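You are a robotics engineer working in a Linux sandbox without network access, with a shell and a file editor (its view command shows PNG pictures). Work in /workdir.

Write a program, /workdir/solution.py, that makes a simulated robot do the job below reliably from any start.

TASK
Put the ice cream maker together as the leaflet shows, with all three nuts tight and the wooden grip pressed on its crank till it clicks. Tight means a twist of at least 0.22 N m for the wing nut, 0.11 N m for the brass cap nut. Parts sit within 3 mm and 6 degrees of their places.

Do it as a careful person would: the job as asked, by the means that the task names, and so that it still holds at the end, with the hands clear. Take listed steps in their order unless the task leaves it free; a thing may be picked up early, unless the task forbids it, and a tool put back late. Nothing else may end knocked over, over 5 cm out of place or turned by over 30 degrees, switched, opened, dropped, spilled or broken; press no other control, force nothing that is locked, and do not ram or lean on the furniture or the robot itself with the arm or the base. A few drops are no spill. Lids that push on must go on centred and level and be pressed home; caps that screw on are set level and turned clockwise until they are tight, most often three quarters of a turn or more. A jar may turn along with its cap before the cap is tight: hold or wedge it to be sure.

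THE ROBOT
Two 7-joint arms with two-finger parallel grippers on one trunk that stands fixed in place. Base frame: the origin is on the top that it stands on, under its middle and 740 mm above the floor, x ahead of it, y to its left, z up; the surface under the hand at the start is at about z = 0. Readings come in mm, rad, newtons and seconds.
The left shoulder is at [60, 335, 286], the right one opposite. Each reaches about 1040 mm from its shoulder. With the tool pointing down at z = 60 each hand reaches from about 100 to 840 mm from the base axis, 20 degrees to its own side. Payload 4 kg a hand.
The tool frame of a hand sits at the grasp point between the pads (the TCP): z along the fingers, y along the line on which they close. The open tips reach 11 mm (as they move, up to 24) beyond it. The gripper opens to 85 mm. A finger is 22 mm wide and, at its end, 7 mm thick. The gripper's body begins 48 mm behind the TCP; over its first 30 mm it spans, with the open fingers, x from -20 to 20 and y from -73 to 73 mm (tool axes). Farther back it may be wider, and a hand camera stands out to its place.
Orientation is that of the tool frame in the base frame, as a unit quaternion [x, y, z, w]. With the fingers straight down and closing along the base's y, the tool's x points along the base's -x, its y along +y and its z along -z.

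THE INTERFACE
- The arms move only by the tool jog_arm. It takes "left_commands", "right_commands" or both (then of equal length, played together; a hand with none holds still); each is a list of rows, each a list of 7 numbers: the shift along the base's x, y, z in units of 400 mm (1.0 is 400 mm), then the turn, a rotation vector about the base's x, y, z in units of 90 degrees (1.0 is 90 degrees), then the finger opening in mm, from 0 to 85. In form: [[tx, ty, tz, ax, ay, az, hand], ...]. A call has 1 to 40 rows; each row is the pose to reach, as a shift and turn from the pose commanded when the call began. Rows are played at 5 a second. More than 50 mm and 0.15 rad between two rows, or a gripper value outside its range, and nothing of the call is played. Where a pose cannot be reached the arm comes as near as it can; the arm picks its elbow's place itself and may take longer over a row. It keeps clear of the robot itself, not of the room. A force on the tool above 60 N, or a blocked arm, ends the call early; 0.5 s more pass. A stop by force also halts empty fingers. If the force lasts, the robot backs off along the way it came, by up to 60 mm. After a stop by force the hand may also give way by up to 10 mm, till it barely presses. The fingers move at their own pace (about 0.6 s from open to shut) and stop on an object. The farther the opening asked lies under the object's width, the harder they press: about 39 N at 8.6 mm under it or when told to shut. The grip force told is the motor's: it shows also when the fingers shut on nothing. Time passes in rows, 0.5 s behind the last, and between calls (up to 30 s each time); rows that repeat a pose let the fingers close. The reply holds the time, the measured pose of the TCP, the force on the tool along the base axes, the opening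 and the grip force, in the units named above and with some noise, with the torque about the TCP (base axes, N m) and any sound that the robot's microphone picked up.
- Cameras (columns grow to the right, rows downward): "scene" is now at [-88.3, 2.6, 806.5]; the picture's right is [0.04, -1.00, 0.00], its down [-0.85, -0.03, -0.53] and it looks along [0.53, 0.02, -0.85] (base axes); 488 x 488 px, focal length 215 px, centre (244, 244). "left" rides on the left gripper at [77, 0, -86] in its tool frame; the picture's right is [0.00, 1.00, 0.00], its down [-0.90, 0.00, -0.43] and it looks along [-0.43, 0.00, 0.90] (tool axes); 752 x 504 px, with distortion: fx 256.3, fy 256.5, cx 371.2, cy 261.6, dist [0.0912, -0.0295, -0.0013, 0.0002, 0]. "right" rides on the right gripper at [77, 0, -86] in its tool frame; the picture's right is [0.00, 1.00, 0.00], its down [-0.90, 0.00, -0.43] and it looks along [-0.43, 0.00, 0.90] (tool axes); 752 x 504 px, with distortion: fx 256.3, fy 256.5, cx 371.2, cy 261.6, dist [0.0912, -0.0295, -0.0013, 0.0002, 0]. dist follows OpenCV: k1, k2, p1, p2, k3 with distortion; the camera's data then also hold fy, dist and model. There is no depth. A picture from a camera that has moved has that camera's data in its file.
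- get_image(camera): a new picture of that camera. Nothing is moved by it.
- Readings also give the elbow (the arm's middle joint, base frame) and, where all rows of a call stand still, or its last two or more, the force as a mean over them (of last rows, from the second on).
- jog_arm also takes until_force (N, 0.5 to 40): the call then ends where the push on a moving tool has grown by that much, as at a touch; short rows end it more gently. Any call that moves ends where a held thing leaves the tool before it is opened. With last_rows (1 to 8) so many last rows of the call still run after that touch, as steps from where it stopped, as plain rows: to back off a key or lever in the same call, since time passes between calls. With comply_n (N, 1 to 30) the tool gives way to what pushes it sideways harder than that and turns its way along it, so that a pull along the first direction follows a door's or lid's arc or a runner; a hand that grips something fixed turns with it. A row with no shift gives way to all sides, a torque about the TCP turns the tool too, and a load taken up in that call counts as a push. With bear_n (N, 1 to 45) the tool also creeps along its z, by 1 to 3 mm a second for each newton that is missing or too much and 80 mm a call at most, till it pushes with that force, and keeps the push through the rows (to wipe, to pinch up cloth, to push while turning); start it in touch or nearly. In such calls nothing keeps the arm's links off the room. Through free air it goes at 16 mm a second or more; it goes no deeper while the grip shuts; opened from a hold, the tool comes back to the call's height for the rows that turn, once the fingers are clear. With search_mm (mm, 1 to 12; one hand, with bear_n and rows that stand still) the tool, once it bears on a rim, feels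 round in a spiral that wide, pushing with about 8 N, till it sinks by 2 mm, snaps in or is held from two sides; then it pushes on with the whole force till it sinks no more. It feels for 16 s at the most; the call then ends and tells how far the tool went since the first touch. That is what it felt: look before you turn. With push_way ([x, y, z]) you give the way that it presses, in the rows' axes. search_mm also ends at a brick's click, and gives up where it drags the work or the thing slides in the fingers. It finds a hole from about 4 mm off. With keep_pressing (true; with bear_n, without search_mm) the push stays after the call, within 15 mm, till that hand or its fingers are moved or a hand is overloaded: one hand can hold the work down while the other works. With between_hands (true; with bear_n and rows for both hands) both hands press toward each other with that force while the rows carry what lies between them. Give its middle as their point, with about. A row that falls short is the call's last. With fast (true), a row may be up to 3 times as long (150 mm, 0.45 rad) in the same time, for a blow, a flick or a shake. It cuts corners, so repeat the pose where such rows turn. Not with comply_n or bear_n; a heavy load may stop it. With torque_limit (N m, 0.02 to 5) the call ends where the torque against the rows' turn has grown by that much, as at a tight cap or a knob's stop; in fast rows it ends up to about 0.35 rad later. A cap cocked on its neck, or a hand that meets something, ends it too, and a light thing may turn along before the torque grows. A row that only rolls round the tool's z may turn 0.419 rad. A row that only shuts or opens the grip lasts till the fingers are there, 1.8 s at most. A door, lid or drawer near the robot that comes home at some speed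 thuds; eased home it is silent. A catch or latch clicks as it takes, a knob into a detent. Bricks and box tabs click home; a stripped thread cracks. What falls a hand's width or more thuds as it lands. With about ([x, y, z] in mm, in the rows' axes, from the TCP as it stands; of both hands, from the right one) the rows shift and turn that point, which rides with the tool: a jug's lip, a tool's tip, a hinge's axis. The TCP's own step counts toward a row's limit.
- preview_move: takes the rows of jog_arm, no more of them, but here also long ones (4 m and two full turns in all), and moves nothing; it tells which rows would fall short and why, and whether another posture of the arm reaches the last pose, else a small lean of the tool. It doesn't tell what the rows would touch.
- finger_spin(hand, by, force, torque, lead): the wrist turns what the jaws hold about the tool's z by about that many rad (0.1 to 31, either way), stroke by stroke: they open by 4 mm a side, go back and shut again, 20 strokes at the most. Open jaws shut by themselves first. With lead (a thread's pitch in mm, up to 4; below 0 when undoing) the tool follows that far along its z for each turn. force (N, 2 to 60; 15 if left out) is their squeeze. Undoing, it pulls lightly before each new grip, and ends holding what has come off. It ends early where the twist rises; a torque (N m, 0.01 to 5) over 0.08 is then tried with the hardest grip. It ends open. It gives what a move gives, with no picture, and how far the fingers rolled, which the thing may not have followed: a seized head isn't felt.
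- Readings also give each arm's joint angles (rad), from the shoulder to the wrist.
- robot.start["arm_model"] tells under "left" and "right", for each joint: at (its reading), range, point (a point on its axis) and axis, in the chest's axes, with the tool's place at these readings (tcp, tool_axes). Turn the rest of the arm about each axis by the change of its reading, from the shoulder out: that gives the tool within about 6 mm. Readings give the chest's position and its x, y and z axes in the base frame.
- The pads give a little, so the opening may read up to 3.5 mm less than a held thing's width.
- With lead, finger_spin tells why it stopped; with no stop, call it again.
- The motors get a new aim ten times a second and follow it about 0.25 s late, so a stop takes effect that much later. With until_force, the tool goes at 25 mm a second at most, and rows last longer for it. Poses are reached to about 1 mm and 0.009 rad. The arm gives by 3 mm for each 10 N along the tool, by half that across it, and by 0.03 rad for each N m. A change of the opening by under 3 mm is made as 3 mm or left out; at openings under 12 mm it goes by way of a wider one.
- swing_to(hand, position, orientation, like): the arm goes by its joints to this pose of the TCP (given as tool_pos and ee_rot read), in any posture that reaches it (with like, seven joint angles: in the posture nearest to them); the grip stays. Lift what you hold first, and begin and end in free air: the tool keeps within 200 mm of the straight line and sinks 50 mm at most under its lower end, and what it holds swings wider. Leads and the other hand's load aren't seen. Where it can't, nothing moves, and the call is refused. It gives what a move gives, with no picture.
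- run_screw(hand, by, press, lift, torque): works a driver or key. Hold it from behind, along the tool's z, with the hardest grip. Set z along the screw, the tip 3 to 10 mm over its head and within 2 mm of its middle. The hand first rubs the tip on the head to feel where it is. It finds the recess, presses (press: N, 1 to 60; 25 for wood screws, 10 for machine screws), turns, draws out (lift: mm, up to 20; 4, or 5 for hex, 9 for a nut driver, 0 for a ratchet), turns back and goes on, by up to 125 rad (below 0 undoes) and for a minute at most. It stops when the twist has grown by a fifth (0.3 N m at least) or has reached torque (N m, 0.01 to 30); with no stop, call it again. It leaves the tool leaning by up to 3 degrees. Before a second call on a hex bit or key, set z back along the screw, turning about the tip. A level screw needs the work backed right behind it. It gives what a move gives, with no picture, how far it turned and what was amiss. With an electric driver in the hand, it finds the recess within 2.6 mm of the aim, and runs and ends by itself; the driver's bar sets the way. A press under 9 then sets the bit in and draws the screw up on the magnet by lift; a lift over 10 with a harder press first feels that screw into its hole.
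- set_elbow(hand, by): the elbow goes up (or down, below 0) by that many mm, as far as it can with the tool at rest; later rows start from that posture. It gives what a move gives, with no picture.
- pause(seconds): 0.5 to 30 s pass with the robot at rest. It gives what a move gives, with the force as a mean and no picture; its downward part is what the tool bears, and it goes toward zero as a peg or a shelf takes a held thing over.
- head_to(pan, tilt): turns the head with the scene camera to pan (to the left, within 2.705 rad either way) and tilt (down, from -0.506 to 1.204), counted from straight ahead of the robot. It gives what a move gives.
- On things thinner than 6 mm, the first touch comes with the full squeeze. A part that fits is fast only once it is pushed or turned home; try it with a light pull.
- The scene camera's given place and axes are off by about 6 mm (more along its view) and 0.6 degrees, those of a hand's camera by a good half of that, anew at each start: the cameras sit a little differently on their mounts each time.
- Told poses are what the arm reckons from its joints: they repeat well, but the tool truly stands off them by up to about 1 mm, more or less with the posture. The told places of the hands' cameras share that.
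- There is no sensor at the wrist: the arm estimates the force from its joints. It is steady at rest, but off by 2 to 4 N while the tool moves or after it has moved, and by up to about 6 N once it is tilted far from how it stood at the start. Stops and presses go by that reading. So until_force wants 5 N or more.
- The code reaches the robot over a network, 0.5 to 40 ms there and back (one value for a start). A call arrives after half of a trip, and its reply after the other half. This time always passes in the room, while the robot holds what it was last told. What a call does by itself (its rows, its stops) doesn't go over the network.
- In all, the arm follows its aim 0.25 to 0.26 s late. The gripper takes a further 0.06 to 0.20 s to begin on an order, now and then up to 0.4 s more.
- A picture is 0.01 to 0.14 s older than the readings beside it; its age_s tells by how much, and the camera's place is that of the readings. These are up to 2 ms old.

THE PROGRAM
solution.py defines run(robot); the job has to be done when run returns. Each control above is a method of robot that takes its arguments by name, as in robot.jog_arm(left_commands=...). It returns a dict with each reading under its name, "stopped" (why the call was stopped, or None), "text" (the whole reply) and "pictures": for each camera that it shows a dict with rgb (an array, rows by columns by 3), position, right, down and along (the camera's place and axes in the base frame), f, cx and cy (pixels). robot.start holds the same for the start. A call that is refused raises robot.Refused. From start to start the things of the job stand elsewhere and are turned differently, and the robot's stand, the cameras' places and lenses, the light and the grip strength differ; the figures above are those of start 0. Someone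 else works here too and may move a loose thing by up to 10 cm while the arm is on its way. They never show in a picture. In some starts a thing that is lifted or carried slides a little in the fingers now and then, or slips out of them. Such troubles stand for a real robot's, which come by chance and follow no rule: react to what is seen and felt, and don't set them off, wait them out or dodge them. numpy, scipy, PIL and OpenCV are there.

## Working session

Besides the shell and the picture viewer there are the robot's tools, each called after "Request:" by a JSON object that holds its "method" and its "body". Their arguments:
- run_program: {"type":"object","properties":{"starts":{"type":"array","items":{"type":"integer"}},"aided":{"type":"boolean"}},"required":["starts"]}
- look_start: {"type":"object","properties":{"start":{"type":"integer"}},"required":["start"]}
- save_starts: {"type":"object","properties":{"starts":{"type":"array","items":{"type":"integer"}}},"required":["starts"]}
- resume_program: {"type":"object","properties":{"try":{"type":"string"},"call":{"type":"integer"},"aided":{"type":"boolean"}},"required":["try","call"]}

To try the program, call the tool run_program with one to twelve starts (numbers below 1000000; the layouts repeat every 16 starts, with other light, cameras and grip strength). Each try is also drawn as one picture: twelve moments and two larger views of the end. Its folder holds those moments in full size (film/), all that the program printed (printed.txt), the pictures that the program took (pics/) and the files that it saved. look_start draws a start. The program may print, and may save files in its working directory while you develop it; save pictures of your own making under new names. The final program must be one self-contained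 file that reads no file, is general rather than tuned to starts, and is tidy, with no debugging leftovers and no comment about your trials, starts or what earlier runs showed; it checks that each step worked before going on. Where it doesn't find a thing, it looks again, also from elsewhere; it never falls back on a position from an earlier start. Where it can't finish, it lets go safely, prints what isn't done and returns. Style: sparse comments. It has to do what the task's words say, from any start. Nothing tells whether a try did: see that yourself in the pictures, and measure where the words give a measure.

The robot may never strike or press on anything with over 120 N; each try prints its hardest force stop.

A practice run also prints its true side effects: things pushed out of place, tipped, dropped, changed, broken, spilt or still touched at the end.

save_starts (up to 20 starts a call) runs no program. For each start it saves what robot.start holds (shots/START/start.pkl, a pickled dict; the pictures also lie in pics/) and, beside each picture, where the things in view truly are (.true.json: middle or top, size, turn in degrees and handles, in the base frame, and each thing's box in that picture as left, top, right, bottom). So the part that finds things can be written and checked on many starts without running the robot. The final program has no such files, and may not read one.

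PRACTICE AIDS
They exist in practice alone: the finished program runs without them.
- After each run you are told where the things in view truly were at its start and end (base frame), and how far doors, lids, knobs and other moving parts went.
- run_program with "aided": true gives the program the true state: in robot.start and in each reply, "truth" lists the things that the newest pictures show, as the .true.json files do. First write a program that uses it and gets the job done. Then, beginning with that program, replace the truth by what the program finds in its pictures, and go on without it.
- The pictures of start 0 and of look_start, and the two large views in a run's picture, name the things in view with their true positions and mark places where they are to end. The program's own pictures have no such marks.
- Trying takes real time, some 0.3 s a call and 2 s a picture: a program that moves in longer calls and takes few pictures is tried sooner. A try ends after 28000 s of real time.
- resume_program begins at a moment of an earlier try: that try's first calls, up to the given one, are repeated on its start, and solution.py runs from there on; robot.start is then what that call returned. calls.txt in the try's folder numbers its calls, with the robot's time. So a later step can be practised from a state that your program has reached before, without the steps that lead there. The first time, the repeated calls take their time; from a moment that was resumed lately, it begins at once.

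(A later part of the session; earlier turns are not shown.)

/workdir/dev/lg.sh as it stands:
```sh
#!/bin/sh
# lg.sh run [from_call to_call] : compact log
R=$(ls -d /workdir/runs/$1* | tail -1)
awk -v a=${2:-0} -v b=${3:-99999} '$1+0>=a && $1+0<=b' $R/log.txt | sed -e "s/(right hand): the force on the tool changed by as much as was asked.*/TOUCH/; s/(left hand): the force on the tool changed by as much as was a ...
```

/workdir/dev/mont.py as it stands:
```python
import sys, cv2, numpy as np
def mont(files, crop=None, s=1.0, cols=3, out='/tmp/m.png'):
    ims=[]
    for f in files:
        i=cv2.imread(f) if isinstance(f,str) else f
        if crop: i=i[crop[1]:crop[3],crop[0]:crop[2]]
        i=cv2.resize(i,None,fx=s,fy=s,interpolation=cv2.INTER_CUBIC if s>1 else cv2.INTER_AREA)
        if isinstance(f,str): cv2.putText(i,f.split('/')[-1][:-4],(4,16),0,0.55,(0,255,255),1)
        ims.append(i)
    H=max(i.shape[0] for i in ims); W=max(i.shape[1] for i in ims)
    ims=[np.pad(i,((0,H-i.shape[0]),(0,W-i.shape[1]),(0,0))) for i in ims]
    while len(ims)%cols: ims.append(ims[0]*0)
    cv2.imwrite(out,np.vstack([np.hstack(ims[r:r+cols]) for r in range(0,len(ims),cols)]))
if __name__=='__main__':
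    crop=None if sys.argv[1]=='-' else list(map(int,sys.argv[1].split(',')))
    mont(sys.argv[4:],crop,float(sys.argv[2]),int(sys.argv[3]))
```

```bash
cd /workdir && cat src/h_cell.py src/f_find.py
```

```text
# ---------------------------------------------------------------- keeping track of things

SURVEY = {"right": [(400, -200, 0.3, -10), (610, -220, 0.6, -3)],
          "left": [(560, 80, 0.7, -10), (330, 150, 0.7, -10), (220, 120, 3.0, -10)]}
UNSEEN = Shape([box(-200, 1100, -900, 900, 0, 270)])
SEEN, PLAIN = 0.5, 0.72


class Thing:
    """T is its pose while it lies about or sits in the machine, and None while it is held or lost."""

    def __init__(self, kind):
        self.kind, self.T, self.built_in = kind, None, False
        self.failed_grasps = []

    @property
    def middle(self):
        return apply(self.T, self.kind.shape.middle)


class Cell:
    """The robot and what it knows of the table."""

    def __init__(self, robot):
        self.robot, self.reply, self.sounds = robot, robot.start, ""
        self.hands = [Hand(self, side) for side in HANDS]
        self.table, self.calibrated = None, False
        self.survey_turns = itertools.cycle((0, 1.3, -0.6, 0.6, -1.3))
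        self.things = [Thing(kind) for kind in (
            pail_kind, leaflet_kind, can_kind, lid_kind, frame_kind, *board_kinds, crank_kind, dasher_kind,
            cap_kind, grip_kind, wing_kind, wing_kind)]
        (self.pail, self.leaflet, self.can, self.lid, self.frame, *self.boards, self.crank, self.dasher,
         self.cap, self.grip) = self.things[:-2]
        self.wing_nuts = self.things[-2:]

    def about(self, *without):
        return [t for t in self.things if t.T is not None and t not in without]

    def obstacles(self, *without):
        found = [(t.kind.bulk, t.T) for t in self.about(*without)] + [(STAND, np.eye(4))]
        return found + [(UNSEEN, np.eye(4))] * (self.pail.T is None or self.leaflet.T is None)

    def occluders(self, *without):
        found = [(t.kind.bulk, t.T) for t in self.about(*without, *self.boards)]
        return found + [(h.held.kind.shape, h.part) for h in self.hands if h.held not in (None, *without)]

    def shift(self, thing, T):
        """Notes a new pose; what is built in goes along with the pail."""
        if thing.T is not None:
            T = thing.kind.twin(T, thing.T)
            for part in self.about() if thing is self.pail else ():
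                if part.built_in:
                    part.T = T @ inverse(thing.T) @ part.T
        thing.T = T

    def seek(self, thing, views, around=None):
        """Searches the views for the thing, all over the table or near a place."""
        kind = thing.kind
        step = 8 if kind.radius > 150 else 4 if around is None or kind.radius > 45 else 2.5
        low, high = (-60, -800), (980, 620)
        if around is not None:
            low, high = around[:2] - 130 - kind.radius, around[:2] + 130 + kind.radius
        inside = [t for t in self.things if t.built_in and thing is self.pail]
        known = [(Shape(t.kind.shape.solids[1:]) if t in self.boards and thing not in self.boards else t.kind.shape, t.T)
                 for t in self.about(thing, *inside)]
        others = self.occluders(thing, *inside)
        score, T = search(kind, Scan(views, low, high, step, known, self.table), others)
        if thing.T is not None:
            score, T = max((score, T), fitted(kind, thing.T, views, others), key=lambda fit: fit[0])
        if score < 0.45 and (score < 0.3 or support(kind.shape, T, views, others) < 0.65):
            return 0.0
        self.shift(thing, T)
        return score

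    def seek_boards(self, views):
        """The boards differ only in their rests: the better match of the two is taken first."""
        found = []
        for board in self.boards:
            found.append((self.seek(board, views), board.T))
            board.T = None
        first = int(found[1][0] > found[0][0])
        self.boards[first].T = found[first][1]
        self.seek(self.boards[1 - first], views)

    def overview(self, turn_by):
        """Pictures of the whole table from both hands and from the head."""
        views = []
        for hand in self.hands[::-1]:
            hand.other.park()
            hand.jaws(85)
            own = []
            for x, y, yaw, lean in SURVEY[hand.side]:
                if any(hand.reach(tool_down([x, y, z], yaw + turn_by, lean * DEG)) for z in (335, 365)):
                    own.append(hand.look())
            hand.park()
            own.append(hand.look())
            views += own if self.calibrated else hand.calibrate(own)
        self.calibrated = True
        self.reply = self.robot.head_to(pan=0.0, tilt=1.05)
        picture = self.robot.get_image(camera="scene")["pictures"]["scene"]
        robot = [(STAND, np.eye(4))] + [hand.as_obstacle() for hand in self.hands]
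        scene = View(picture, told_camera(picture), robot=robot)
        scene.tint = table_tint([scene])
        return views, scene

    def survey(self, wanted):
        """Finds all that lies about, and looks again from elsewhere while a wanted thing is missing."""
        for turn_by in itertools.islice(self.survey_turns, 3):
            views, scene = self.overview(turn_by)
            if self.table is None:
                self.table = find_table([*views, scene])
            for thing in self.things:
                if thing.T is not None and not thing.built_in and not self.follow(thing, views):
                    thing.T = None if thing is not self.pail else thing.T
                    self.seek(thing, views)
                elif thing in self.boards and all(board.T is None for board in self.boards):
                    self.seek_boards([*views, scene])
                elif thing.T is None:
                    self.seek(thing, [*views, scene] if thing.kind.radius > 150 else views)
            missing = [t.kind.name for t in wanted if t.T is None]
            if not missing:
                return views
        raise Trouble(f"the {missing[0]} is not to be found")

    def follow(self, thing, views):
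        """Corrects the thing's pose if the views show it about where it was."""
        kind = thing.kind
        others = self.occluders(thing)
        views = best_views(kind, thing.T, views, others)
        if not views:
            return False
        T = slide(kind.shape, thing.T, views, spread(8, 1.5), others)[1]
        score, T = max((fitted(kind, start, views, others) for start in (thing.T, T)), key=lambda fit: fit[0])
        if score > SEEN:
            self.shift(thing, T)
            return True
        return False

    def floors(self, X, inset=0.0):
        """The height of the table, board or rest under each point."""
        heights = np.zeros(len(X))
        for board in set(self.about()) & set(self.boards):
            local = apply(inverse(board.T), X)[:, :2]
            for low, high in board.kind.shape.bounds[1:]:
                over = np.all((local > low[:2] + inset) & (local < high[:2] - inset), 1)
                heights = np.maximum(heights, over * high[2])
        return heights

    def settle(self, thing, views):
        """Refits the thing as it would rest on what is under it."""
        kind, T, others = thing.kind, thing.T, self.occluders(thing)
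        rests = [(T[:3, :3] @ kind.likes(rest, T[2, :3]), 0.025 * rank)
                 for rank, some in enumerate(kind.rests) for rest in some]
        starts = [(turned(T, unit(np.cross(rest, EZ)) * between(rest, EZ), thing.middle), handicap)
                  for rest, handicap in rests if between(rest, EZ) < 600 * DEG / kind.radius]
        sight = thing.middle - views[-1].eye
        fits = [(0.0, T)]
        for (start, handicap), floor in itertools.product(
                [*starts, (T, 0.03)], np.unique(self.floors(apply(T, kind.skin)))):
            drop = floor - kind.lowest(start)
            if abs(drop) < 9:
                fit = pinpoint(kind, shifted(start, sight * drop / sight[2]), views, others)
                fit = up(fit, floor - kind.lowest(fit))
                X = apply(fit, kind.skin)
                sunk = np.max(self.floors(X, 4) - X[:, 2]) > 2.5
                fits.append((likeness(kind, fit, views, others) - handicap - 0.15 * sunk, fit))
        self.shift(thing, max(fits, key=lambda fit: fit[0])[1])

    def notice(self, view, *without):
        """Catches up with loose things that are in plain view and no longer where they were."""
        for thing in self.about(*without, self.leaflet, *self.boards):
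            if thing.built_in or norm(thing.middle - view.eye) > 400:
                continue
            others = self.occluders(thing)
            plain = view.shows(apply(thing.T, thing.kind.skin[::4]), others).mean() > 0.75
            if plain and likeness(thing.kind, thing.T, [view], others) < 0.2 and not self.follow(thing, [view]):
                self.seek(thing, [view], thing.middle)

    def viewpoints(self, thing):
        """Poses from which a hand camera sees the thing, with their hands, the best first."""
        X = apply(thing.T, thing.kind.skin[::len(thing.kind.skin) // 30])
        distance = 140 + 1.3 * thing.kind.radius
        options = []
        for hand, yaw, lean, far in itertools.product(self.hands, np.arange(12) * 30 * DEG, (-10, 10, 30), (1, 1.5)):
            T = tool_down(0, yaw, lean * DEG)
            camera = T @ hand.mount
            T = shifted(T, thing.middle - apply(camera, far * distance * unit([0, -0.18, 1])))
            cost = hand.arm.postures(T, np.array([-0.5, 0, 0.5]))[1]
            if len(cost):
                eye = apply(T, hand.mount[:3, 3])
                hidden = np.any([shape.hides(apply(inverse(U), X), apply(inverse(U), eye))
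                                 for shape, U in [(STAND, np.eye(4)), *self.occluders(thing)]], 0).mean()
                options.append((cost[0] + 6 * hidden + 2 * far + gap(T, hand.tool)[0] / 600, hand, T))
        return [option[1:] for option in sorted(options, key=lambda option: option[0])]

    def look_at(self, thing, views=()):
        """A close view of the thing from a direction that the given views do not have."""
        for hand, T in self.viewpoints(thing):
            sight = thing.middle - apply(T, hand.mount[:3, 3])
            if all(between(sight, thing.middle - v.eye) > 25 * DEG for v in views):
                if is_clear(*carried(hand_balls(84) + [0, 0, 0, 12], T), self.obstacles()):
                    hand.other.park()
                    if hand.reach(T):
                        hand.jaws(85)
                        return hand.look()
        if len(views) > 1:
            return self.look_at(thing, views[1:])
        raise Trouble(f"no place from which to see the {thing.kind.name}")

    def study(self, thing, views):
        """Takes the thing's pose from the newest close views; gives those that still hold."""
        kind, newest = thing.kind, views[-1:]
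        self.notice(newest[0], thing)
        for some in (views[-3:], newest):
            if (self.follow(thing, some) if kind.radius > 45 else self.seek(thing, some, thing.middle)):
                self.settle(thing, some)
                if support(kind.shape, thing.T, newest, self.occluders(thing)) > SEEN:
                    return some
        if not self.seek(thing, newest, thing.middle):
            return []
        self.settle(thing, newest)
        return newest

    def examine(self, thing):
        """Looks closely from two sides; gives the views."""
        views, taken = [], []
        for _ in range(6):
            if thing.T is None:
                self.survey([thing])
            taken.append(self.look_at(thing, taken[-3:]))
            views = self.study(thing, views + taken[-1:])
            if len(views) > 1:
                return views
            if not views and thing is not self.pail:
                thing.T = None
            elif not views:
                self.survey([thing])
        raise Trouble(f"the {thing.kind.name} is not to be made out")


# ---------------------------------------------------------------- finding things

class Scan:
    """What several views show of a patch of the table, on level planes."""

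    def __init__(self, views, low, high, step, known=(), table=None):
        self.views, self.step = views, step
        self.axes = [np.arange(low[i], high[i], step) for i in (0, 1)]
        self.places = grid(*self.axes, [0.0])
        self.size = (len(self.axes[0]), len(self.axes[1]))
        self.covers = [v.cover([*known, *([(v.gripper, v.tool)] if v.gripper else [])]) for v in views]
        for view, cover in zip(views, self.covers):
            cover[np.isfinite(view.robot_cover)] = 0
        self.allowed = np.ones(self.size, bool)
        if table is not None:
            self.allowed = (depth_within(table, self.places) > -25).reshape(self.size)
        self.layers = {}

    def layer(self, colour, z):
        """The share of the views in which each place at this height has the colour."""
        z = round(z / self.step / 1.5) * self.step * 1.5
        if (colour, z) not in self.layers:
            X, total, weight = self.places + z * EZ, 0, 0.3
            for view, cover in zip(self.views, self.covers):
                free, uv = view.before(X, cover)
                w = (free * (600 / norm(X - view.eye)) ** 2).reshape(self.size)
                uv = uv.astype(np.float32).reshape(*self.size, 2)
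                total, weight = total + w * cv2.remap(view.colour(colour), uv, None, cv2.INTER_LINEAR), weight + w
            self.layers[colour, z] = np.float32((total + 0.1) / weight)
        return self.layers[colour, z]

    def mean_at(self, colour, points):
        total = 0
        for x, y, z in points:
            shift = np.float32([[1, 0, -round(y / self.step)], [0, 1, -round(x / self.step)]])
            total += cv2.warpAffine(self.layer(colour, z), shift, self.size[::-1], flags=cv2.INTER_NEAREST)
        return total / len(points)

    def matches(self, kind, T, count):
        """The places at which the kind, turned like T, has its colours within it and not around it."""
        paint = kind.painted(T)
        score = np.average([self.mean_at(*item) for item in paint.items()], 0, list(map(len, paint.values())))
        ways, corners = ring(1, 0, 10), apply(T, kind.shape.points)
        around = corners[(corners @ ways.T).argmax(0)] + (5 + 1.5 * self.step) * ways
        score = np.float32(score - 0.5 * self.mean_at(next(iter(paint)), around)) * self.allowed
        for _ in range(count):
            i, j = np.unravel_index(score.argmax(), self.size)
            yield score[i, j], shifted(T, [self.axes[0][i], self.axes[1][j], 0])
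            cv2.circle(score, (int(j), int(i)), int(20 / self.step) + 2, 0, -1)


def depth_within(polygon, X):
    """How far the points lie within a convex polygon, given by the equations of its sides."""
    return -(X[..., :2] @ polygon[:, :2].T + polygon[:, 2]).max(-1)


def find_table(views):
    scan = Scan(views, (-300, -900), (1100, 800), 10)
    green = cv2.morphologyEx(np.uint8(scan.layer("table", 0) > 0.55), cv2.MORPH_OPEN, np.ones((3, 3)))
    _, labels, stats, _ = cv2.connectedComponentsWithStats(green)
    top = (stats[labels, cv2.CC_STAT_AREA] > 100) & (green > 0)
    if not top.any():
        raise Trouble("the table is not to be seen")
    corners = cv2.boxPoints(cv2.minAreaRect(np.float32(scan.places[top.ravel(), :2])))
    return ConvexHull(corners).equations


def colour_fit(kind, T, views, others=()):
    """The share of the kind's painted points that have their colours in the pictures."""
    values = [0.0]
    for view in views:
        for colour, X in kind.painted(T).items():
            values += list(sample(view.colour(colour), view.project(X[view.shows(X, others)])))
    return float(np.sum(values) / (len(values) - 0.5))


def likeness(kind, T, views, others=()):
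    """From 0 to 1: how well the pictures show such a thing at this pose."""
    return support(kind.shape, T, views, others) * np.sqrt(colour_fit(kind, T, views, others))


def best_views(kind, T, views, others=(), count=3):
    X = apply(T, kind.skin[::len(kind.skin) // 20])
    worth = np.array([v.shows(X, others).mean() / norm(X.mean(0) - v.eye) for v in views])
    return [views[k] for k in np.argsort(-worth)[:count] if worth[k] > 0.35 * worth.max()]


def lying_near(kind, T):
    """A prior for a thing that rests about at this pose."""
    if kind.floor == 0:
        return near(T, np.array([30, 30, 0.3]), np.array([0.002, 0.002, 0.3]))
    return near(T, np.array([15, 15, 5.0]), np.array([0.12, 0.12, 0.3]))


def fitted(kind, T, views, others=()):
    T = refine(kind.shape, T, views, lying_near(kind, T), others)
    for shape, U in others if kind.radius < 35 else ():
        balls = kind.balls_at(inverse(U) @ T, -3.0)
        if shape.meets(balls[:, :3], balls[:, 3]):
            return 0.0, T
    return likeness(kind, T, views, others), T


def pinpoint(kind, T, views, others=()):
    """Corrects the place and heading of a thing whose height and tilt are known."""
    return refine(kind.shape, T, views, near(T, np.array([5, 5, 0.2]), np.array([0.004, 0.004, 0.1])), others)


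def rivals(kind, T, views, others):
    """Fits that are easily mistaken for this one: turned about, and shifted lengthwise."""
    views = best_views(kind, T, views, others)
    lengthwise = T[:3, np.ptp(kind.shape.points, axis=0).argmax()] * [1, 1, 0]
    shifts = np.outer(np.linspace(-0.4, 0.4, 101) * kind.radius, lengthwise)
    starts = turned(T, np.pi * EZ, apply(T, kind.shape.middle)), slide(kind.shape, T, views, shifts, others)[1]
    return [fitted(kind, start, views, others) for start in starts]


def search(kind, scan, others=(), enough=0.5):
    """The pose at which the scan shows such a thing best, with its likeness."""
    best = (0.0, None)
    turn_step = np.clip(14 / kind.radius, 6 * DEG, 24 * DEG)
    for rests in kind.rests:
        turns = [kind.resting(upward, yaw, kind.floor) for upward in rests for yaw in kind.yaws(upward, turn_step)]
        count = max(3 if kind.radius < 60 else 1, 10 // len(turns))
        guesses = [found for T in turns for found in scan.matches(kind, T, count)]
        guesses.sort(key=lambda guess: -guess[0])
        slid = []
        for score, T in guesses[:90 if kind.radius < 60 else 30]:
            views = best_views(kind, T, scan.views, others)
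            if score > max(0.12, 0.55 * guesses[0][0]) and views:
                edges, T = slide(kind.shape, T, views, spread(2 * scan.step, scan.step / 2), others)
                slid.append((edges * np.sqrt(score), T, views))
        fits = [fitted(kind, T, views, others) for _, T, views in sorted(slid, key=lambda item: -item[0])[:6]]
        best = max([best, *fits], key=lambda fit: fit[0])
        if best[1] is not None:
            best = max(best, *rivals(kind, best[1], scan.views, others), key=lambda fit: fit[0])
        if best[0] > enough:
            break
    return best
```

```bash
cd /workdir && X='look|jog.*None$' W=150 sh dev/lg.sh 044_start20 770 900 | head -90
```

```text
773 1937s jog_arm r uf7 [267.3, -99.9, 246.0] F [0.0, 2.3, -0.3] Mz -0.02 w 22.1 
773 1937s feed -> [266.7 -98.9 204. ] yaw 144.3 held at [266.6 -99.5 219.9] z[0.003 0. 1. ] yaw 144.4 
774 1938s jog_arm r {'until_force': 10} [267.3, -99.8, 246.0] F [0.0, 2.2, -0.3] Mz -0.02 w 22.1 
777 1944s jog_arm r uf7 [267.7, -98.3, 230.1] F [-0.9, 0.3, 4.9] Mz -0.08 w 22.1 
777 1944s feed -> [266.7 -98.9 204. ] yaw 144.3 held at [267.1 -97.9 204. ] z[-0.002 -0. 1. ] yaw 144.2 
782 1950s locate crank -> True [266.1 -97.8 204. ] z[-0.106 0.076 0.991] yaw 144.5 sup 0.89 like 0.83 
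783 1950s TRUTH [('pail', 266.0, -101.0, 104.0, -135.0, 0), ('can', 267.0, -102.0, 89.0, 173.0, 0), ('dasher', 267.0, -101.0, 123.0, 145.0, 1), ('lid'
783 1950s STATE s7 call 783
783 1950s ===== 8 tightening the cap nut
789 1963s study cap nut -> [1] [564.3 -71.4 8. ] yaw 2.2 like 0.82 
794 1972s study cap nut -> [2] [564.1 -71.5 8. ] yaw 2.2 like 0.82 0.74 
794 1972s plan cap nut -> [5] right cost 0.1 lean 0/-0 pinch [ 0. 0. 10.] w24 at [ 0. 0. 18.] final 
802 1990s jog_arm r uf8 [563.2, -72.1, 35.4] F [0.3, 0.4, 0.0] Mz 0.03 w 43.9 
804 1994s jog_arm r {} [563.1, -72.0, 82.4] F [-0.7, 0.5, -2.0] Mz -0.16 w 0.0 row 5 (right hand): the held thing left the tool; the commanded pose is
806 1994s check_hold TROUBLE the cap nut slipped out of the fingers
806 1994s pick TROUBLE the cap nut slipped out of the fingers
806 1994s !!!!! TROUBLE the cap nut slipped out of the fingers
812 2011s study pail -> [1] [ 267.4 -100.7 0.1] z[ 0.001 -0.001 1. ] yaw 45.3 like 0.92 
815 2023s study pail -> [2] [ 266.8 -100. 0.2] z[ 0.002 -0.002 1. ] yaw 45.3 like 0.92 0.76 
815 2023s locate frame -> True [267.2 -98.7 181.3] z[-0.001 -0.001 1. ] yaw 45.2 sup 0.89 like 0.88 
815 2023s find_pail -> None [267.2 -98.7 0. ] yaw 45.2 
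838 2074s survey -> [7] (4.1s)
842 2088s study cap nut -> [1] [559.1 -56.8 0. ] yaw 3.5 like 0.85 
846 2097s study cap nut -> [2] [556.3 -56.4 1.8] z[0.141 0.049 0.989] yaw 3.4 like 0.88 0.57 
846 2097s plan cap nut -> [5] right cost 0.4 lean 9/7 pinch [ 0. 0. 10.] w24 at [ 0. 0. 18.] final 
850 2103s pick cap nut -> False 
854 2109s study cap nut -> [1] [556.4 -57.4 2.4] z[0.044 0.202 0.978] yaw 4.2 like 0.65 
859 2124s study cap nut -> [2] [560.5 -58.3 1.7] z[-0.145 -0.005 0.989] yaw 5.4 like 0.44 0.86 
859 2124s plan cap nut -> [5] right cost 4.0 lean 12/7 pinch [ 0. 0. 10.] w24 at [-3.5 -0. 18. ] [ 575. -195. 8.] yaw -30.0 
865 2136s jog_arm r uf8 [557.1, -57.9, 29.8] F [-0.8, 1.3, -1.6] Mz 0.07 w 44.4 
869 2140s check_hold -> . cap nut pinch at [1.4 0.2 8.5] axis [ 0.652 0.001 -0.758] w 23.6 sup 0.92 
869 2140s pick cap nut -> True 
869 2140s !!!!! TROUBLE no way to bring the cap nut there
872 2143s check_hold -> . cap nut pinch at [1.4 0.3 8.4] axis [ 0.652 0.002 -0.758] w 23.6 sup 0.92 
875 2147s check_hold -> . cap nut pinch at [1.5 0.3 8.4] axis [ 0.649 0.002 -0.761] w 23.6 sup 0.92 
878 2150s check_hold -> . cap nut pinch at [1.6 0.3 8.4] axis [ 0.645 0.002 -0.764] w 23.6 sup 0.92 
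884 2170s check_hold -> . cap nut pinch at [1.5 0.3 8.4] axis [ 0.643 0.002 -0.766] w 23.6 sup 0.88 
888 2174s check_hold -> . cap nut pinch at [1.5 0.3 8.4] axis [ 0.64 0.001 -0.768] w 23.6 sup 0.87 
892 2179s check_hold -> . cap nut pinch at [1.6 0.2 8.4] axis [ 0.637 0.001 -0.771] w 23.6 sup 0.87 
897 2185s check_hold -> . cap nut pinch at [1.7 0.2 8.4] axis [ 0.635 0.001 -0.773] w 23.6 sup 0.86 
```

```bash
cd /workdir/runs/044_start20 && python3 /workdir/dev/mont.py - 0.6 3 $(ls v8[3-9]*.jpg | head -9) && ls v8[3-9]*.jpg | head -9; sed -n 1,250p /workdir/src/e_parts.py
```

```text
v842_capnut.jpg
v846_capnut.jpg
v854_capnut.jpg
v859_capnut.jpg
v869_hold_capnut.jpg
v872_hold_capnut.jpg
v875_hold_capnut.jpg
v878_hold_capnut.jpg
v884_hold_capnut.jpg

# ---------------------------------------------------------------- the parts
# Each has its z along its axis, upwards as assembled, and its origin at its underside.

STUD_X, STUD_TOP, RIM_Z, LUG_Z = 110.0, 207.0, 160.0, 180.0


def both_sides(*solids):
    return [s * [k, 1, 1] for s in solids for k in (1, -1)]


def plate(corners, half):
    return np.array([(x, y, z) for x, z in corners for y in (-half, half)], float)


PAIL = Shape([lathe((84, 0), (100, RIM_Z), sides=48),
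              *both_sides(box(94, 124, -16, 16, 166, LUG_Z),
                          lathe((4, LUG_Z), (4, STUD_TOP), sides=16, at=(STUD_X, 0)))],
             [ring(88, RIM_Z, 48)])
CAN = Shape([lathe((50, 0), (50, 145), sides=48)], [ring(47.8, 145, 48)])
DASHER = Shape([lathe((1.5, 0), (3.5, 3), (3.5, 10), sides=12), lathe((5, 10), (5, 184.5), sides=16),
                box(-3.8, 3.8, -3.8, 3.8, 184.5, 196.5),
                lathe((2.8, 196.5), (2.8, 207), sides=12),
                *[box(-43, 43, -1.5, 1.5, z - 3, z + 3) for z in (13.5, 48.3, 83.3)],
                *[box(-2, 2, -38, 38, z - 3, z + 3) for z in (14, 115.7)],
                *[box(-2.7, 2.7, y - 3.5, y + 3.5, 12, 119) for y in (-40.5, 40.5)]])
LID = Shape([lathe((47.3, 0), (47.3, 8), sides=48), lathe((53, 8), (53, 11), sides=48), lathe((14.5, 11), (14.5, 26))],
            [ring(5.5, 26)])
FRAME = Shape([box(-102, 102, -11, 11, 0, 10), lathe((17.5, 0), (17.5, 22)),
               *both_sides(lathe((15, 0), (15, 11), at=(STUD_X, 0)))],
              [ring(5.5, 22), *both_sides(ring(4.6, 11, at=(STUD_X, 0)))])
WING_NUT = Shape([lathe((8.5, 0), (8.5, 15), sides=24),
                  *both_sides(plate([(8, 2.5), (10.5, 2.8), (19.4, 16.3), (18, 24), (11.2, 23), (8, 15.5)], 1.7))],
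                 [ring(4, 15, 16)], [ring(4, 0, 16)])
CRANK = Shape([box(-11, 11, -11, 11, 0, 12), box(11, 75, -8, 8, 0, 8), lathe((4, 8), (4, 33), (3, 36), sides=16, at=(65, 0))],
              [np.array([(4.3, 4.3, 12), (-4.3, 4.3, 12), (-4.3, -4.3, 12), (4.3, -4.3, 12)])])
CAP_NUT = Shape([lathe((11.8, 0), (11.8, 15), (8.5, 18.2), (4, 19.9), (0.1, 20.3))], [ring(11.8, 15)])
GRIP = Shape([lathe((10, 0), (10, 30)), lathe(*[(13.3 * np.cos(a), 38 + 13.3 * np.sin(a)) for a in np.arange(-48, 54, 14.4) * DEG])],
             [ring(8, 48.6)], [ring(4.5, 0, 16)])
SLAB = box(-120, 120, -150, 150, 0, 8)
LABEL = np.array([(-42, -149, 8), (42, -149, 8), (42, -136, 8), (-42, -136, 8)], float)
CAN_BOARD = Shape([SLAB, lathe((40, 8), (40, 19), at=(0, -74))], [LABEL])
FRAME_BOARD = Shape([SLAB, box(-114, -61, -76, -64, 8, 18), box(-114, -61, 64, 76, 8, 18)], [LABEL])
LEAFLET = Shape([np.r_[box(-210, 210, -96, -94, 0, 1), box(-210, 210, 54, 56, 264, 265)],
                 box(-210, 210, -94, 96, 0, 2)])

# The robot's column and the posts of its arms.
STAND = Shape([lathe((44, 0), (44, 85), sides=16), box(-135, 74, -25, 25, 80, 110),
               rod(np.array([0, 0, 120]), np.array([-110, 0, 700]), 22),
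               *[lathe((47, 0), (47, 160), (55, 260), (55, 335), sides=16, at=(60, y)) for y in (-330, 330)]])


def staves(profile, count):
    """A hollow wall as convex pieces."""
    rings = np.array([ring(r, z, count) for r, z in profile])
    return [np.r_[rings[:, k - 1], rings[:, k]] for k in range(count)]


def leaning(tilt, side=90):
    """The upward direction in a thing that leans by tilt degrees, with that side of it raised."""
    return level(side * DEG) * np.sin(tilt * DEG) + EZ * np.cos(tilt * DEG)


class Pinch(NamedTuple):
    """A place for the fingers: they close along way on point, which lies depth behind their tips."""
    point: np.ndarray
    way: np.ndarray
    width: float
    depth: float
    cost: float = 0.0


def all_round(height, width, depth, cost=0.0, radius=0.0):
    return [Pinch(height * EZ + radius * way, way, width, depth, cost)
            for way in ring(1, 0, 24)[:24 if radius else 12]]


class Kind:
    """A sort of thing.

    paint: points within it, by colour. rests: its upward directions when it lies about, the
    usual ones first. folds: how many turns about its axis look alike, 0 for a round thing.
    floor: the usual height of what it lies on. bulk: its shape with its hollows.
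    top_paint: replaces paint while it stands upright, for a thing whose flanks then mirror the table.
    """

    def __init__(self, name, shape, paint, rests=([EZ],), folds=0, floor=4.0, bulk=None, pinches=(), top_paint=None):
        self.name, self.shape, self.rests, self.folds, self.floor = name, shape, rests, folds, floor
        self.bulk, self.pinches, self.paint, self.top_paint = bulk or shape, pinches, paint, top_paint or paint
        self.radius = norm(shape.points - shape.middle).max()

    def painted(self, T):
        paint = self.top_paint if T[2, 2] > 0.9 else self.paint
        return {colour: apply(T, points) for colour, points in paint.items()}

    def skin(self):
        return surface(self.shape.solids, np.clip(self.radius / 8, 4, 10))

    def balls_at(self, T, radius=1.0):
        return np.c_[apply(T, self.skin), np.full(len(self.skin), radius)]

    def lowest(self, T):
        return (T[..., 2, :3] @ self.shape.points.T).min(-1) + T[..., 2, 3]

    def likes(self, rest, upward):
        """The rest, turned about the thing's axis as far as it looks alike, nearest to upward."""
        if self.folds == 0:
            return unit(upward * [1, 1, 0] + 1e-9 * EX) * norm(rest[:2]) + rest[2] * EZ
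        return rest * [-1, -1, 1] if self.folds == 2 and rest[:2] @ upward[:2] < 0 else rest

    def nearest(self, rests, upward):
        return max((self.likes(rest, upward) for rest in rests), key=lambda rest: rest @ upward)

    def resting(self, upward, yaw, floor):
        """The pose in which it lies on that level with its middle over the origin."""
        T = pose(R=turn(yaw * EZ) @ axes(upward, EX if abs(upward[0]) < 0.9 else EY).T)
        return shifted(T, [*-apply(T, self.shape.middle)[:2], floor - self.lowest(T)])

    def yaws(self, upward, step):
        folds = self.folds if upward[2] ** 2 > 0.9999 else 1
        return np.linspace(0, 2 * np.pi / folds, round(2 * np.pi / folds / step), False) if folds else [0.0]

    def twin(self, T, like):
        """Of the poses that look just like T, the one nearest to like."""
        R = T[:3, :3].T @ like[:3, :3]
        yaw = np.arctan2(R[1, 0] - R[0, 1], R[0, 0] + R[1, 1])
        return T @ upright(0, yaw - wrap(yaw, 2 * np.pi / self.folds) if self.folds else yaw)

    def grasps(self):
        """Tool poses in the thing's frame, each with its pinch."""
        poses, pinches, small = [], [], self.radius < 35
        rests = np.array([rest * [k, k, 1] for rest in sum(self.rests, []) for k in (1, -1)])
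        for pinch, flip in itertools.product(self.pinches, (1, -1)):
            y = unit(pinch.way) * flip
            ways = turn(np.outer(np.arange(24) * 15 * DEG, y)) @ (EY if y[2] else EZ)
            ways = np.r_[ways, rests[np.abs(rests @ y) < 0.01]]
            balls = np.concatenate([hand_balls(round(pinch.width) + play) for play in ((3, 9) if small else (9,))])
            for z in -unit(np.unique(ways.round(3), axis=0)):
                R = axes(z, np.cross(y, z))
                for aside in (0, -3.5, 3.5, -6.5, 6.5) if small and z[2] > -0.99 else (0,):
                    G = pose(pinch.point + R @ [aside, 0, pinch.depth - tip_reach(pinch.width)], R)
                    if not self.bulk.meets(apply(G, balls[:, :3]), balls[:, 3]):
                        poses.append(G)
                        pinches.append(pinch._replace(cost=pinch.cost + 0.03 * abs(aside)))
        return np.array(poses), pinches


def on_axis(*heights):
    return np.outer(heights, EZ)


pail_kind = Kind(
    "pail", PAIL,
    {"pail": np.r_[ring(94, RIM_Z, 12), ring(60, 130, 4)], "red": grid([-118, -104, 104, 118], [-9, 9], [176])},
    folds=2, floor=0,
    bulk=Shape(staves([(72, 0), (85, 0), (88, RIM_Z), (101, RIM_Z)], 16) + PAIL.solids[1:]
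               + both_sides(plate([(90, 85), (99, 85), (116, 166), (98, 166)], 16))))
leaflet_kind = Kind(
    "leaflet", LEAFLET,
    {"paper": [(x, -96 + 0.57 * z, z) for x, z in grid(np.arange(-200, 201, 80), [10, 90, 170, 255])],
     "table": np.r_[grid(np.arange(-200, 201, 100), [-110, 110], [0]), grid([-224, 224], [-90, 0, 90], [0])]},
    folds=1, floor=0, bulk=Shape([LEAFLET.points]))
board_paint = {"board": grid(np.arange(-112, 113, 56), np.arange(-130, 141, 54), [8]),
               "paper": grid([-36, 36], [-142], [8])}
board_kinds = [Kind("board", shape, board_paint, folds=1, floor=0) for shape in (CAN_BOARD, FRAME_BOARD)]
can_kind = Kind(
    "can", CAN, {"steel": np.r_[ring(43, 145, 12), ring(22, 145, 4)]}, ([EZ, leaning(8)], [leaning(90)]),
    bulk=Shape(staves([(47.8, 0), (50, 0), (47.8, 145), (50, 145)], 16)), pinches=all_round(135, 2.5, 12, radius=49))
dasher_kind = Kind(
    "dasher", DASHER,
    {"steel": np.r_[on_axis(*range(10, 200, 20)), grid([-36, 36], [0], [13.5, 48.3, 83.3])],
     "beech": grid([0], [-41, 41], [25, 50, 75, 105])},
    ([leaning(90, 45), leaning(90, 135)], [leaning(tilt, side) for tilt in (80, 102) for side in (45, 135)],
     [leaning(tilt, side) for tilt in (15, 30, 45, 62) for side in (0, 45, 90, 135)]),
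    folds=2, pinches=all_round(136, 10, 12) + all_round(152, 10, 12, 0.4) + all_round(167, 10, 13, 1.2))
lid_kind = Kind(
    "lid", LID, {"bright": np.r_[ring(46, 10, 12), ring(28, 10, 6)]}, ([EZ], [leaning(8), leaning(160), -EZ]),
    pinches=all_round(19, 29, 6.5) + all_round(21, 29, 4.5, 0.5))
frame_kind = Kind(
    "frame", FRAME, {"red": np.r_[grid([-119, -90, -60, -30, 30, 60, 90, 119], [-5, 5], [8]), ring(12, 20, 4)]},
    ([EZ, leaning(6, 0)], [leaning(90), leaning(174, 0)]), folds=2, floor=12,
    pinches=[Pinch(13 * EZ, EY, 35, 9), *all_round(17, 35, 5, 0.6)])
crank_kind = Kind(
    "crank", CRANK, {"dark": np.r_[grid([-8, 8], [-8, 8], [10]), grid([20, 35, 50, 71], [-4, 4], [6])]},
    ([EZ], [leaning(90, 90), leaning(90, -90), leaning(160, 0)]), folds=1, floor=8,
    pinches=[Pinch(7 * EZ, EY, 22, 5), Pinch(np.array([30, 0, 5]), EY, 16, 3.5, 0.8)])
cap_kind = Kind(
    "cap nut", CAP_NUT, {"brass": np.r_[ring(7, 10, 6), on_axis(14)]}, ([EZ], [leaning(90), -EZ]),
    pinches=all_round(10, 23.5, 6.5))
grip_kind = Kind(
    "grip", GRIP, {"beech": np.r_[ring(6, 5, 3), ring(6, 20, 3), ring(8, 38, 4), on_axis(44)]},
    ([leaning(85), leaning(72), leaning(99), EZ],), pinches=all_round(38, 26.5, 7) + all_round(12, 20.6, 6))
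wing_kind = Kind(
    "wing nut", WING_NUT, {"steel": [(-15, 0, 18), (15, 0, 18), (-10, 0, 10), (10, 0, 10), (0, 0, 4), (0, 0, 11)]},
    ([leaning(90), leaning(127), EZ], [leaning(90, side) for side in (70, 80, 100, 110)]), folds=2,
    top_paint={"steel": np.r_[ring(6.2, 15, 6), grid([-14.5, 14.5], [0], [23.5])]},
    pinches=[Pinch(9 * EZ, EY, 17, 6.5), Pinch(17 * EZ, EX, 38.5, 4.5),
             *[Pinch(17 * EZ, level(a * DEG), 38, 4.5 + abs(a) / 6.8, 2.0) for a in (-10, 10, -20, 20)],
             *[Pinch(np.array([0, y, 7.5]), EZ, 15, 2.7, 1.0) for y in (-5.5, 5.5)]])


# ---------------------------------------------------------------- their places in the machine
# The pail's frame has its x along the studs and its y towards the label.

CAN_Z, FOOT_Z, LID_Z, FRAME_Z, CRANK_Z, SHAFT_TOP = 16.0, 19.5, 153.0, 181.0, 204.0, 226.5
PIN_X, PIN_FOOT, PIN_TOP = 65.0, 8.0, 36.0
STUD_END, SHAFT_END, PIN_END = 3.2, 2.0, 2.7
SQUARE_PLAY = 9 * DEG
CRANK_YAW = 90 * DEG + SQUARE_PLAY


class Seat(NamedTuple):
    """Where a part may go, from how high it is lowered, and which grasps will do for that."""
    places: np.ndarray
    rise: float
    allows: object


class Thread(NamedTuple):
    """The heights of a nut when set on and when home, and how it is turned."""
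    start: float
    home: float
    pitch: float
    squeeze: float
    torque: float


def all_ways(place, count=24, first=0.0):
    return np.array([upright(place, first + k * 2 * np.pi / count) for k in range(count)])


def from_above(degrees, suits=lambda grasp, pinch: True):
    return lambda grasp, pinch: -grasp[2, 2] > np.cos(degrees * DEG) and suits(grasp, pinch)


THREADS = {wing_kind: Thread(200.6, 193.0, 1.25, 30, 0.4), cap_kind: Thread(222.0, 216.0, 1.0, 15, 0.2)}
SEATS = {
    can_kind: Seat(all_ways(CAN_Z * EZ), 205, from_above(20)),
    dasher_kind: Seat(all_ways(FOOT_Z * EZ, 4, CRANK_YAW), 200,
                      from_above(65, lambda grasp, pinch: grasp[2, 0] < 0.01)),
    lid_kind: Seat(all_ways(LID_Z * EZ), 95, from_above(10)),
    frame_kind: Seat(all_ways(FRAME_Z * EZ, 2), 65, from_above(20)),
    wing_kind: Seat(np.concatenate([all_ways([x, 0, THREADS[wing_kind].start]) for x in (STUD_X, -STUD_X)]), 35,
                    from_above(1, lambda grasp, pinch: pinch.way[1] == 1)),
    crank_kind: Seat(all_ways(CRANK_Z * EZ, 1, CRANK_YAW), 45, from_above(1, lambda grasp, pinch: pinch.point[0] == 0)),
    cap_kind: Seat(all_ways(THREADS[cap_kind].start * EZ), 35, from_above(1)),
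    grip_kind: Seat(all_ways([0, PIN_X, CRANK_Z + PIN_FOOT]), 50, from_above(1, lambda grasp, pinch: pinch.point[2] > 30)),
}
```

View /tmp/m.png

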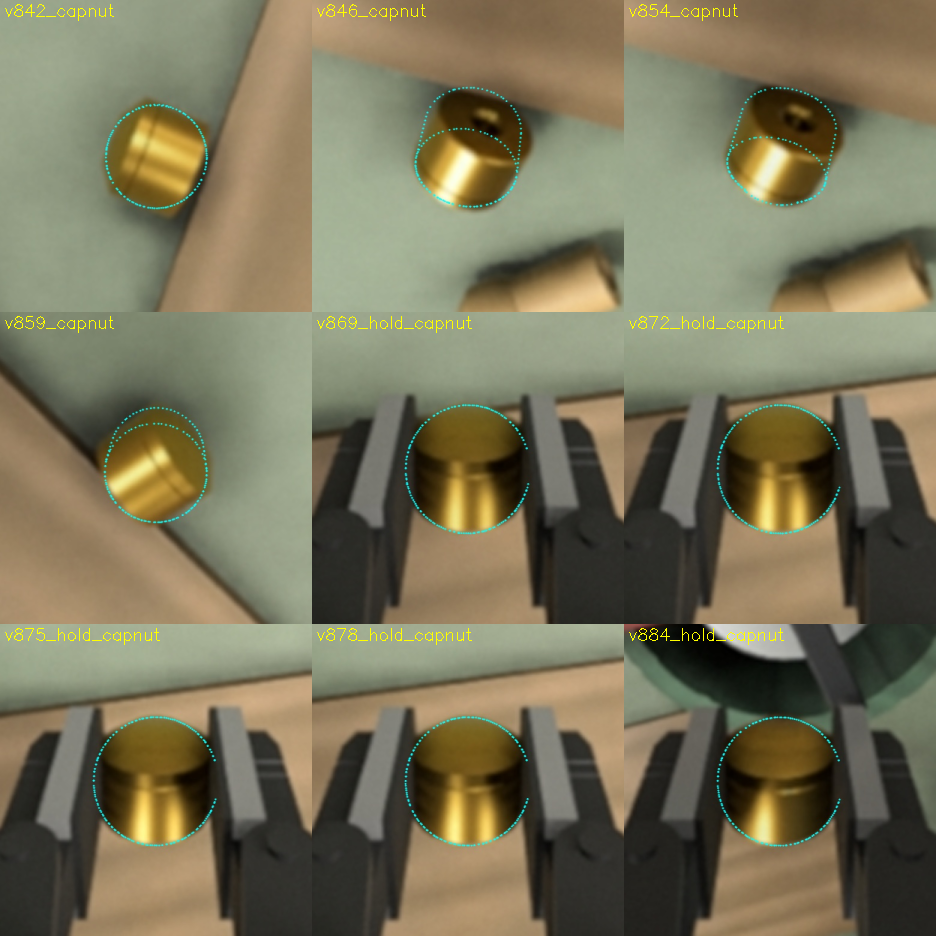

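```bash
cd /workdir && grep -H -E "left the tool|slipped" runs/04[0-4]_*/log.txt | cut -c1-190; python3 - <<'E'
import json,glob
f=sorted(glob.glob('/workdir/shots/0/pics/*scene*.true.json')+glob.glob('/workdir/shots/0/*scene*.true.json'))
d=json.load(open(f[0]))
for t in (d if isinstance(d,list) else d.get('things',d)): print({k:v for k,v in t.items() if k!='box'})
E
cat dev/harness.py
```

```text
runs/043_start20/log.txt:225  519s      swing_to r {} [422.5, -186.3, 274.7] F [0.6, 0.3, -1.2] Mz -0.13 w 0.0  stopped (right hand): the held thing left the tool; the commanded pose is now 
runs/043_start20/log.txt:228  521s check_hold TROUBLE the lid slipped out of the fingers
runs/043_start20/log.txt:284  677s      jog_arm l {} [425.5, -192.8, 87.2] F [-0.6, 1.4, 0.6] Mz 0.03 w 0.0  row 5 (left hand): the held thing left the tool; the commanded pose is now the me
runs/043_start20/log.txt:286  678s check_hold TROUBLE the lid slipped out of the fingers
runs/043_start20/log.txt:286  678s pick TROUBLE the lid slipped out of the fingers
runs/043_start20/log.txt:286  678s !!!!! TROUBLE the lid slipped out of the fingers
runs/044_start20/log.txt:208  552s      jog_arm r {} [484.8, -263.8, 204.6] F [0.1, 0.6, -1.0] Mz -0.05 w 0.0  row 4 (right hand): the held thing left the tool; the commanded pose is now the
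runs/044_start20/log.txt:208  552s !!!!! TROUBLE the right hand did not get there (stopped in row 4 (right hand): the held thing left the tool; the commanded pose is now the measured one)
runs/044_start20/log.txt:211  555s check_hold TROUBLE the lid slipped out of the fingers
runs/044_start20/log.txt:804 1994s      jog_arm r {} [563.1, -72.0, 82.4] F [-0.7, 0.5, -2.0] Mz -0.16 w 0.0  row 5 (right hand): the held thing left the tool; the commanded pose is now the 
runs/044_start20/log.txt:806 1994s check_hold TROUBLE the cap nut slipped out of the fingers
runs/044_start20/log.txt:806 1994s pick TROUBLE the cap nut slipped out of the fingers
runs/044_start20/log.txt:806 1994s !!!!! TROUBLE the cap nut slipped out of the fingers
{'name': 'ice cream pail', 'centre': [346.0, -64.0, 104.0], 'size': [248.0, 200.0, 207.0], 'yaw': 135.0, 'tilt': 0, 'foot_top_z': [0.0, 207.0]}
{'name': 'cream can', 'centre': [153.0, 159.0, 81.0], 'size': [100.0, 100.0, 145.0], 'yaw': 58.0, 'tilt': 0, 'foot_top_z': [8.0, 153.0]}
{'name': 'dasher', 'centre': [450.0, 117.0, 32.0], 'size': [86.0, 88.0, 207.0], 'yaw': 95.0, 'tilt': 90, 'foot_top_z': [-29.0, 94.0]}
{'name': 'can lid', 'centre': [511.0, -214.0, 21.0], 'size': [106.0, 106.0, 26.0], 'yaw': 135.0, 'tilt': 0, 'foot_top_z': [8.0, 34.0]}
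{'name': 'cross frame', 'centre': [664.0, -254.0, 29.0], 'size': [248.0, 33.0, 22.0], 'yaw': -135.0, 'tilt': 0, 'foot_top_z': [18.0, 41.0]}
{'name': 'crank arm', 'centre': [582.0, -155.0, 26.0], 'size': [86.0, 22.0, 36.0], 'yaw': 135.0, 'tilt': 0, 'foot_top_z': [8.0, 44.0]}
{'name': 'wing nut', 'centre': [779.0, -137.0, 9.0], 'size': [39.0, 17.0, 24.0], 'yaw': -24.0, 'tilt': 90, 'foot_top_z': [-2.0, 19.0]}
{'name': 'wing nut', 'centre': [764.0, -258.0, 8.0], 'size': [39.0, 17.0, 24.0], 'yaw': 5.0, 'tilt': 90, 'foot_top_z': [0.0, 17.0]}
{'name': 'brass cap nut', 'centre': [533.0, 106.0, 10.0], 'size': [24.0, 24.0, 20.0], 'yaw': -73.0, 'tilt': 0, 'foot_top_z': [0.0, 20.0]}
{'name': 'crank grip', 'centre': [621.0, 25.0, 12.0], 'size': [26.0, 26.0, 49.0], 'yaw': 113.0, 'tilt': 86, 'foot_top_z': [-8.0, 32.0]}
{'name': 'ice cream maker leaflet', 'centre': [384.0, -449.0, 133.0], 'size': [420.0, 193.0, 265.0], 'yaw': 122.0, 'tilt': 0, 'foot_top_z': [0.0, 265.0]}
{'name': 'ice cream parts board', 'centre': [603.0, -193.0, 9.0], 'size': [240.0, 300.0, 18.0], 'yaw': 135.0, 'tilt': 0, 'foot_top_z': [0.0, 18.0]}
{'name': 'ice cream parts board', 'centre': [241.0, 205.0, 9.0], 'size': [240.0, 300.0, 19.0], 'yaw': 134.0, 'tilt': 0, 'foot_top_z': [0.0, 19.0]}


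# ================= dev harness
import base64, pickle, time, traceback
np.set_printoptions(precision=1, suppress=True, linewidth=220)
LOG = open('log.txt', 'w')
class Proxy:
    def __init__(s, robot): s.r, s.start, s.Refused, s.n, s.t = robot, robot.start, robot.Refused, CALL0, 0
    def __getattr__(s, name):
        def call(**kw):
            try: o = getattr(s.r, name)(**kw)
            except s.Refused as e: log('REFUSED', name, e); raise
            if name == 'swing_to' and (o['stopped'] or np.abs(np.array(kw['like']) - o[kw['hand'] + '_joint angles']).max() > 0.3): log('SWING', o[kw['hand'] + '_joint angles'], np.round(kw['like'], 2).tolist(), np.round(kw['position']))
            s.n += 1; s.t = o.get('time', s.t)
            extra = {k: v for k, v in o.items() if not any(x in k for x in ('tool_pos', 'ee_rot', 'wrist_force', '_moment', '_width', 'grasp_force', 'joint', 'elbow', 'chest', 'head', 'truth', 'pictures', 'text', 'time', 'stopped', 'mean force', 'taken', 'stops so far'))}
            if name not in ('get_image', 'preview_move') and (extra or o['stopped'] or len(kw) > 1 and name == 'jog_arm'):
                h = kw.get('hand') or ('left' if 'left_commands' in kw else 'right')
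                log('    ', name, h[0], {k: v for k, v in kw.items() if 'commands' not in k and k not in ('position', 'orientation', 'like', 'hand')}, o[h + '_tool_pos'], 'F', o[h + '_wrist_force'], 'Mz', o[h + '_moment'][2], 'w', o[h + '_width'], np.array(o[h + '_joint angles']) if name == 'finger_spin' else '', (o['stopped'] or '').replace('stopped in ', '').replace('the commanded pose now lies on the row', '')[:110], extra or '')
            return o
        return call
def log(*a):
    print('%3d %4.0fs' % (PX.n, PX.t), *a, file=LOG, flush=True)
def fmt(x):
    if isinstance(x, Thing): return x.kind.name
    if isinstance(x, Kind): return x.name
    if isinstance(x, Hand): return x.side
    if isinstance(x, np.ndarray) and x.shape == (4, 4): return '%s z%s yaw %.1f' % (x[:3, 3], np.array2string(x[:3, 2], precision=3), heading(x[:3, 0]) / DEG)
    if isinstance(x, (float, np.floating)): return '%.2f' % x
    if isinstance(x, (list, tuple)): return '(' + ', '.join(fmt(y) for y in x) + ')' if len(x) < 3 and not any(isinstance(y, View) for y in x) else '[%d]' % len(x)
    if isinstance(x, (bool, np.bool_, int, str)) or x is None: return str(x)
    return '.'
def watch(owner, name, after=None):
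    f = owner[name] if isinstance(owner, dict) else getattr(owner, name)
    def g(*a, **k):
        t = time.process_time()
        try: r = f(*a, **k)
        except Trouble as e: log(name, 'TROUBLE', e); raise
        t = time.process_time() - t
        log(name, *[fmt(x) for x in a if isinstance(x, (Thing, Kind))], '->', fmt(r), after(r, *a) or '' if after else '', '(%.1fs)' % t if t > 1.5 else '')
        return r
    if isinstance(owner, dict): owner[name] = g
    else: setattr(owner, name, g)
def snap(view, items, name):
    c = view.project(apply(items[0][1], items[0][0].middle)); half = int(np.clip(view.f[0] * norm(items[0][0].points - items[0][0].middle).max() / norm(apply(items[0][1], items[0][0].middle) - view.eye) * 1.3 + 25, 60, 300)); s = 260 / half
    M = np.array([[s, 0, 260 - s * c[0]], [0, s, 260 - s * c[1]]]); im = cv2.warpAffine(view.rgb[..., ::-1], M, (520, 520), flags=cv2.INTER_CUBIC)
    for k, (shape, T) in enumerate(items):
        for u in view.contour(shape, T, step=max(1, 7 / s))[1] @ M[:, :2].T + M[:, 2]:
            cv2.circle(im, tuple((u * 16).astype(int).tolist()), 16, [(255, 255, 0), (255, 0, 255), (0, 255, 255)][k % 3], -1, cv2.LINE_AA, 4)
    cv2.imwrite('v%03d_%s.jpg' % (PX.n, name.replace(' ', '')), im)
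    pickle.dump((view.picture, view.camera, view.tool, view.tint, [T for _, T in items], getattr(view, 'width', 85)), open('v%03d_%s.pkl' % (PX.n, name.replace(' ', '')), 'wb'))
TRUE = {'pail': 'ice cream pail', 'can': 'cream can', 'dasher': 'dasher', 'lid': 'can lid', 'frame': 'cross frame', 'crank': 'crank arm', 'cap nut': 'brass cap nut', 'grip': 'crank grip', 'wing nut': 'wing nut'}
def truth(name, cam='scene'):
    if 'truth' in PX.start:
        log('   TRUTH', name, [(t['centre'], t['yaw'], t['tilt'], t['foot_top_z']) for t in PX.get_image(camera=cam)['truth'] if t['name'] == TRUE[name]])
def save_state(job, tag):
    state = dict(things=[(t.T, t.built_in) for t in job.things], table=job.table, hands=[(h.told_mount, h.mount, h.tint, h.opening, None if h.held is None else job.things.index(h.held), h.hold, getattr(h, 'pinch', None) and tuple(h.pinch)) for h in job.hands], start={k: START[k] for k in ('arm_model', 'chest position', 'pictures')}, call=PX.n)
    state['start']['pictures'] = {k: {a: b for a, b in v.items() if a != 'rgb'} for k, v in state['start']['pictures'].items()}
    pickle.dump(state, open('state_%s.pkl' % tag, 'wb')); log('STATE', tag, 'call', PX.n)
def make(cls, robot):
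    global PX, START
    PX = Proxy(robot); START = PX.start
    if STATE is None: return cls(PX)
    state = pickle.loads(base64.b64decode(STATE)); START = PX.start = {**PX.start, **state['start']}
    for k in HANDS: START['pictures'][k]['rgb'] = np.zeros((504, 752, 3), np.uint8)
    job = cls(PX); job.table, job.calibrated = state['table'], True
    for t, x in zip(job.things, state['things']): t.T, t.built_in = x
    for h, x in zip(job.hands, state['hands']):
        h.told_mount, h.mount, h.tint, h.opening, k, h.hold, p = x; h.held = None if k is None else job.things[k]; h.release_opening = p[2] + 20 if p else 85; h.pinch = p and Pinch(*p)
    return job

def _studied(r, c, t, views):
    if t.T is not None: snap(views[-1], [(t.kind.shape, t.T)], t.kind.name); return fmt(t.T) + ' like ' + ' '.join('%.2f' % likeness(t.kind, t.T, [v], c.occluders(t)) for v in views[-3:])
watch(Cell, 'study', _studied)
watch(Cell, 'survey')
watch(Hand, 'route', None) if 0 else None
def _held(r, c, h):
    snap(r, [(h.held.kind.shape, r.tool @ h.hold)], 'hold_' + h.held.kind.name)
    return '%s pinch at %s axis %s w %.1f sup %.2f' % (h.held.kind.name, apply(h.hold, h.pinch.point), np.array2string(h.hold[:3, 2], precision=3), h.width, support(h.held.kind.shape, r.tool @ h.hold, [r]))
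watch(Carrier, 'check_hold', _held)
def _planned(p, c, t, *a, **k):
    A = t.T @ p.grasp
    return '%s cost %.1f lean %.0f/%.0f pinch %s w%.0f at %s %s' % (p.hand.side, p.cost, between(A[:3, 2], -EZ) / DEG, np.arcsin(A[2, 1]) / DEG, p.pinch.point, p.pinch.width, apply(inverse(p.grasp), p.pinch.point), 'final' if p.goals is None else fmt(p.goals[0]))
watch(Planner, 'plan', _planned)
watch(Carrier, 'pick')
def lean_of(G): return between(G[:3, 2], -EZ) / DEG
def around(T): return np.array([T @ upright(0, a) for a in np.arange(24) * 15 * DEG])
def pic(h, name, items=None):
    v = h.look()
    if items: snap(v, items, name)
    else: cv2.imwrite('v%03d_%s.jpg' % (PX.n, name), v.rgb[..., ::-1])
    return v
```

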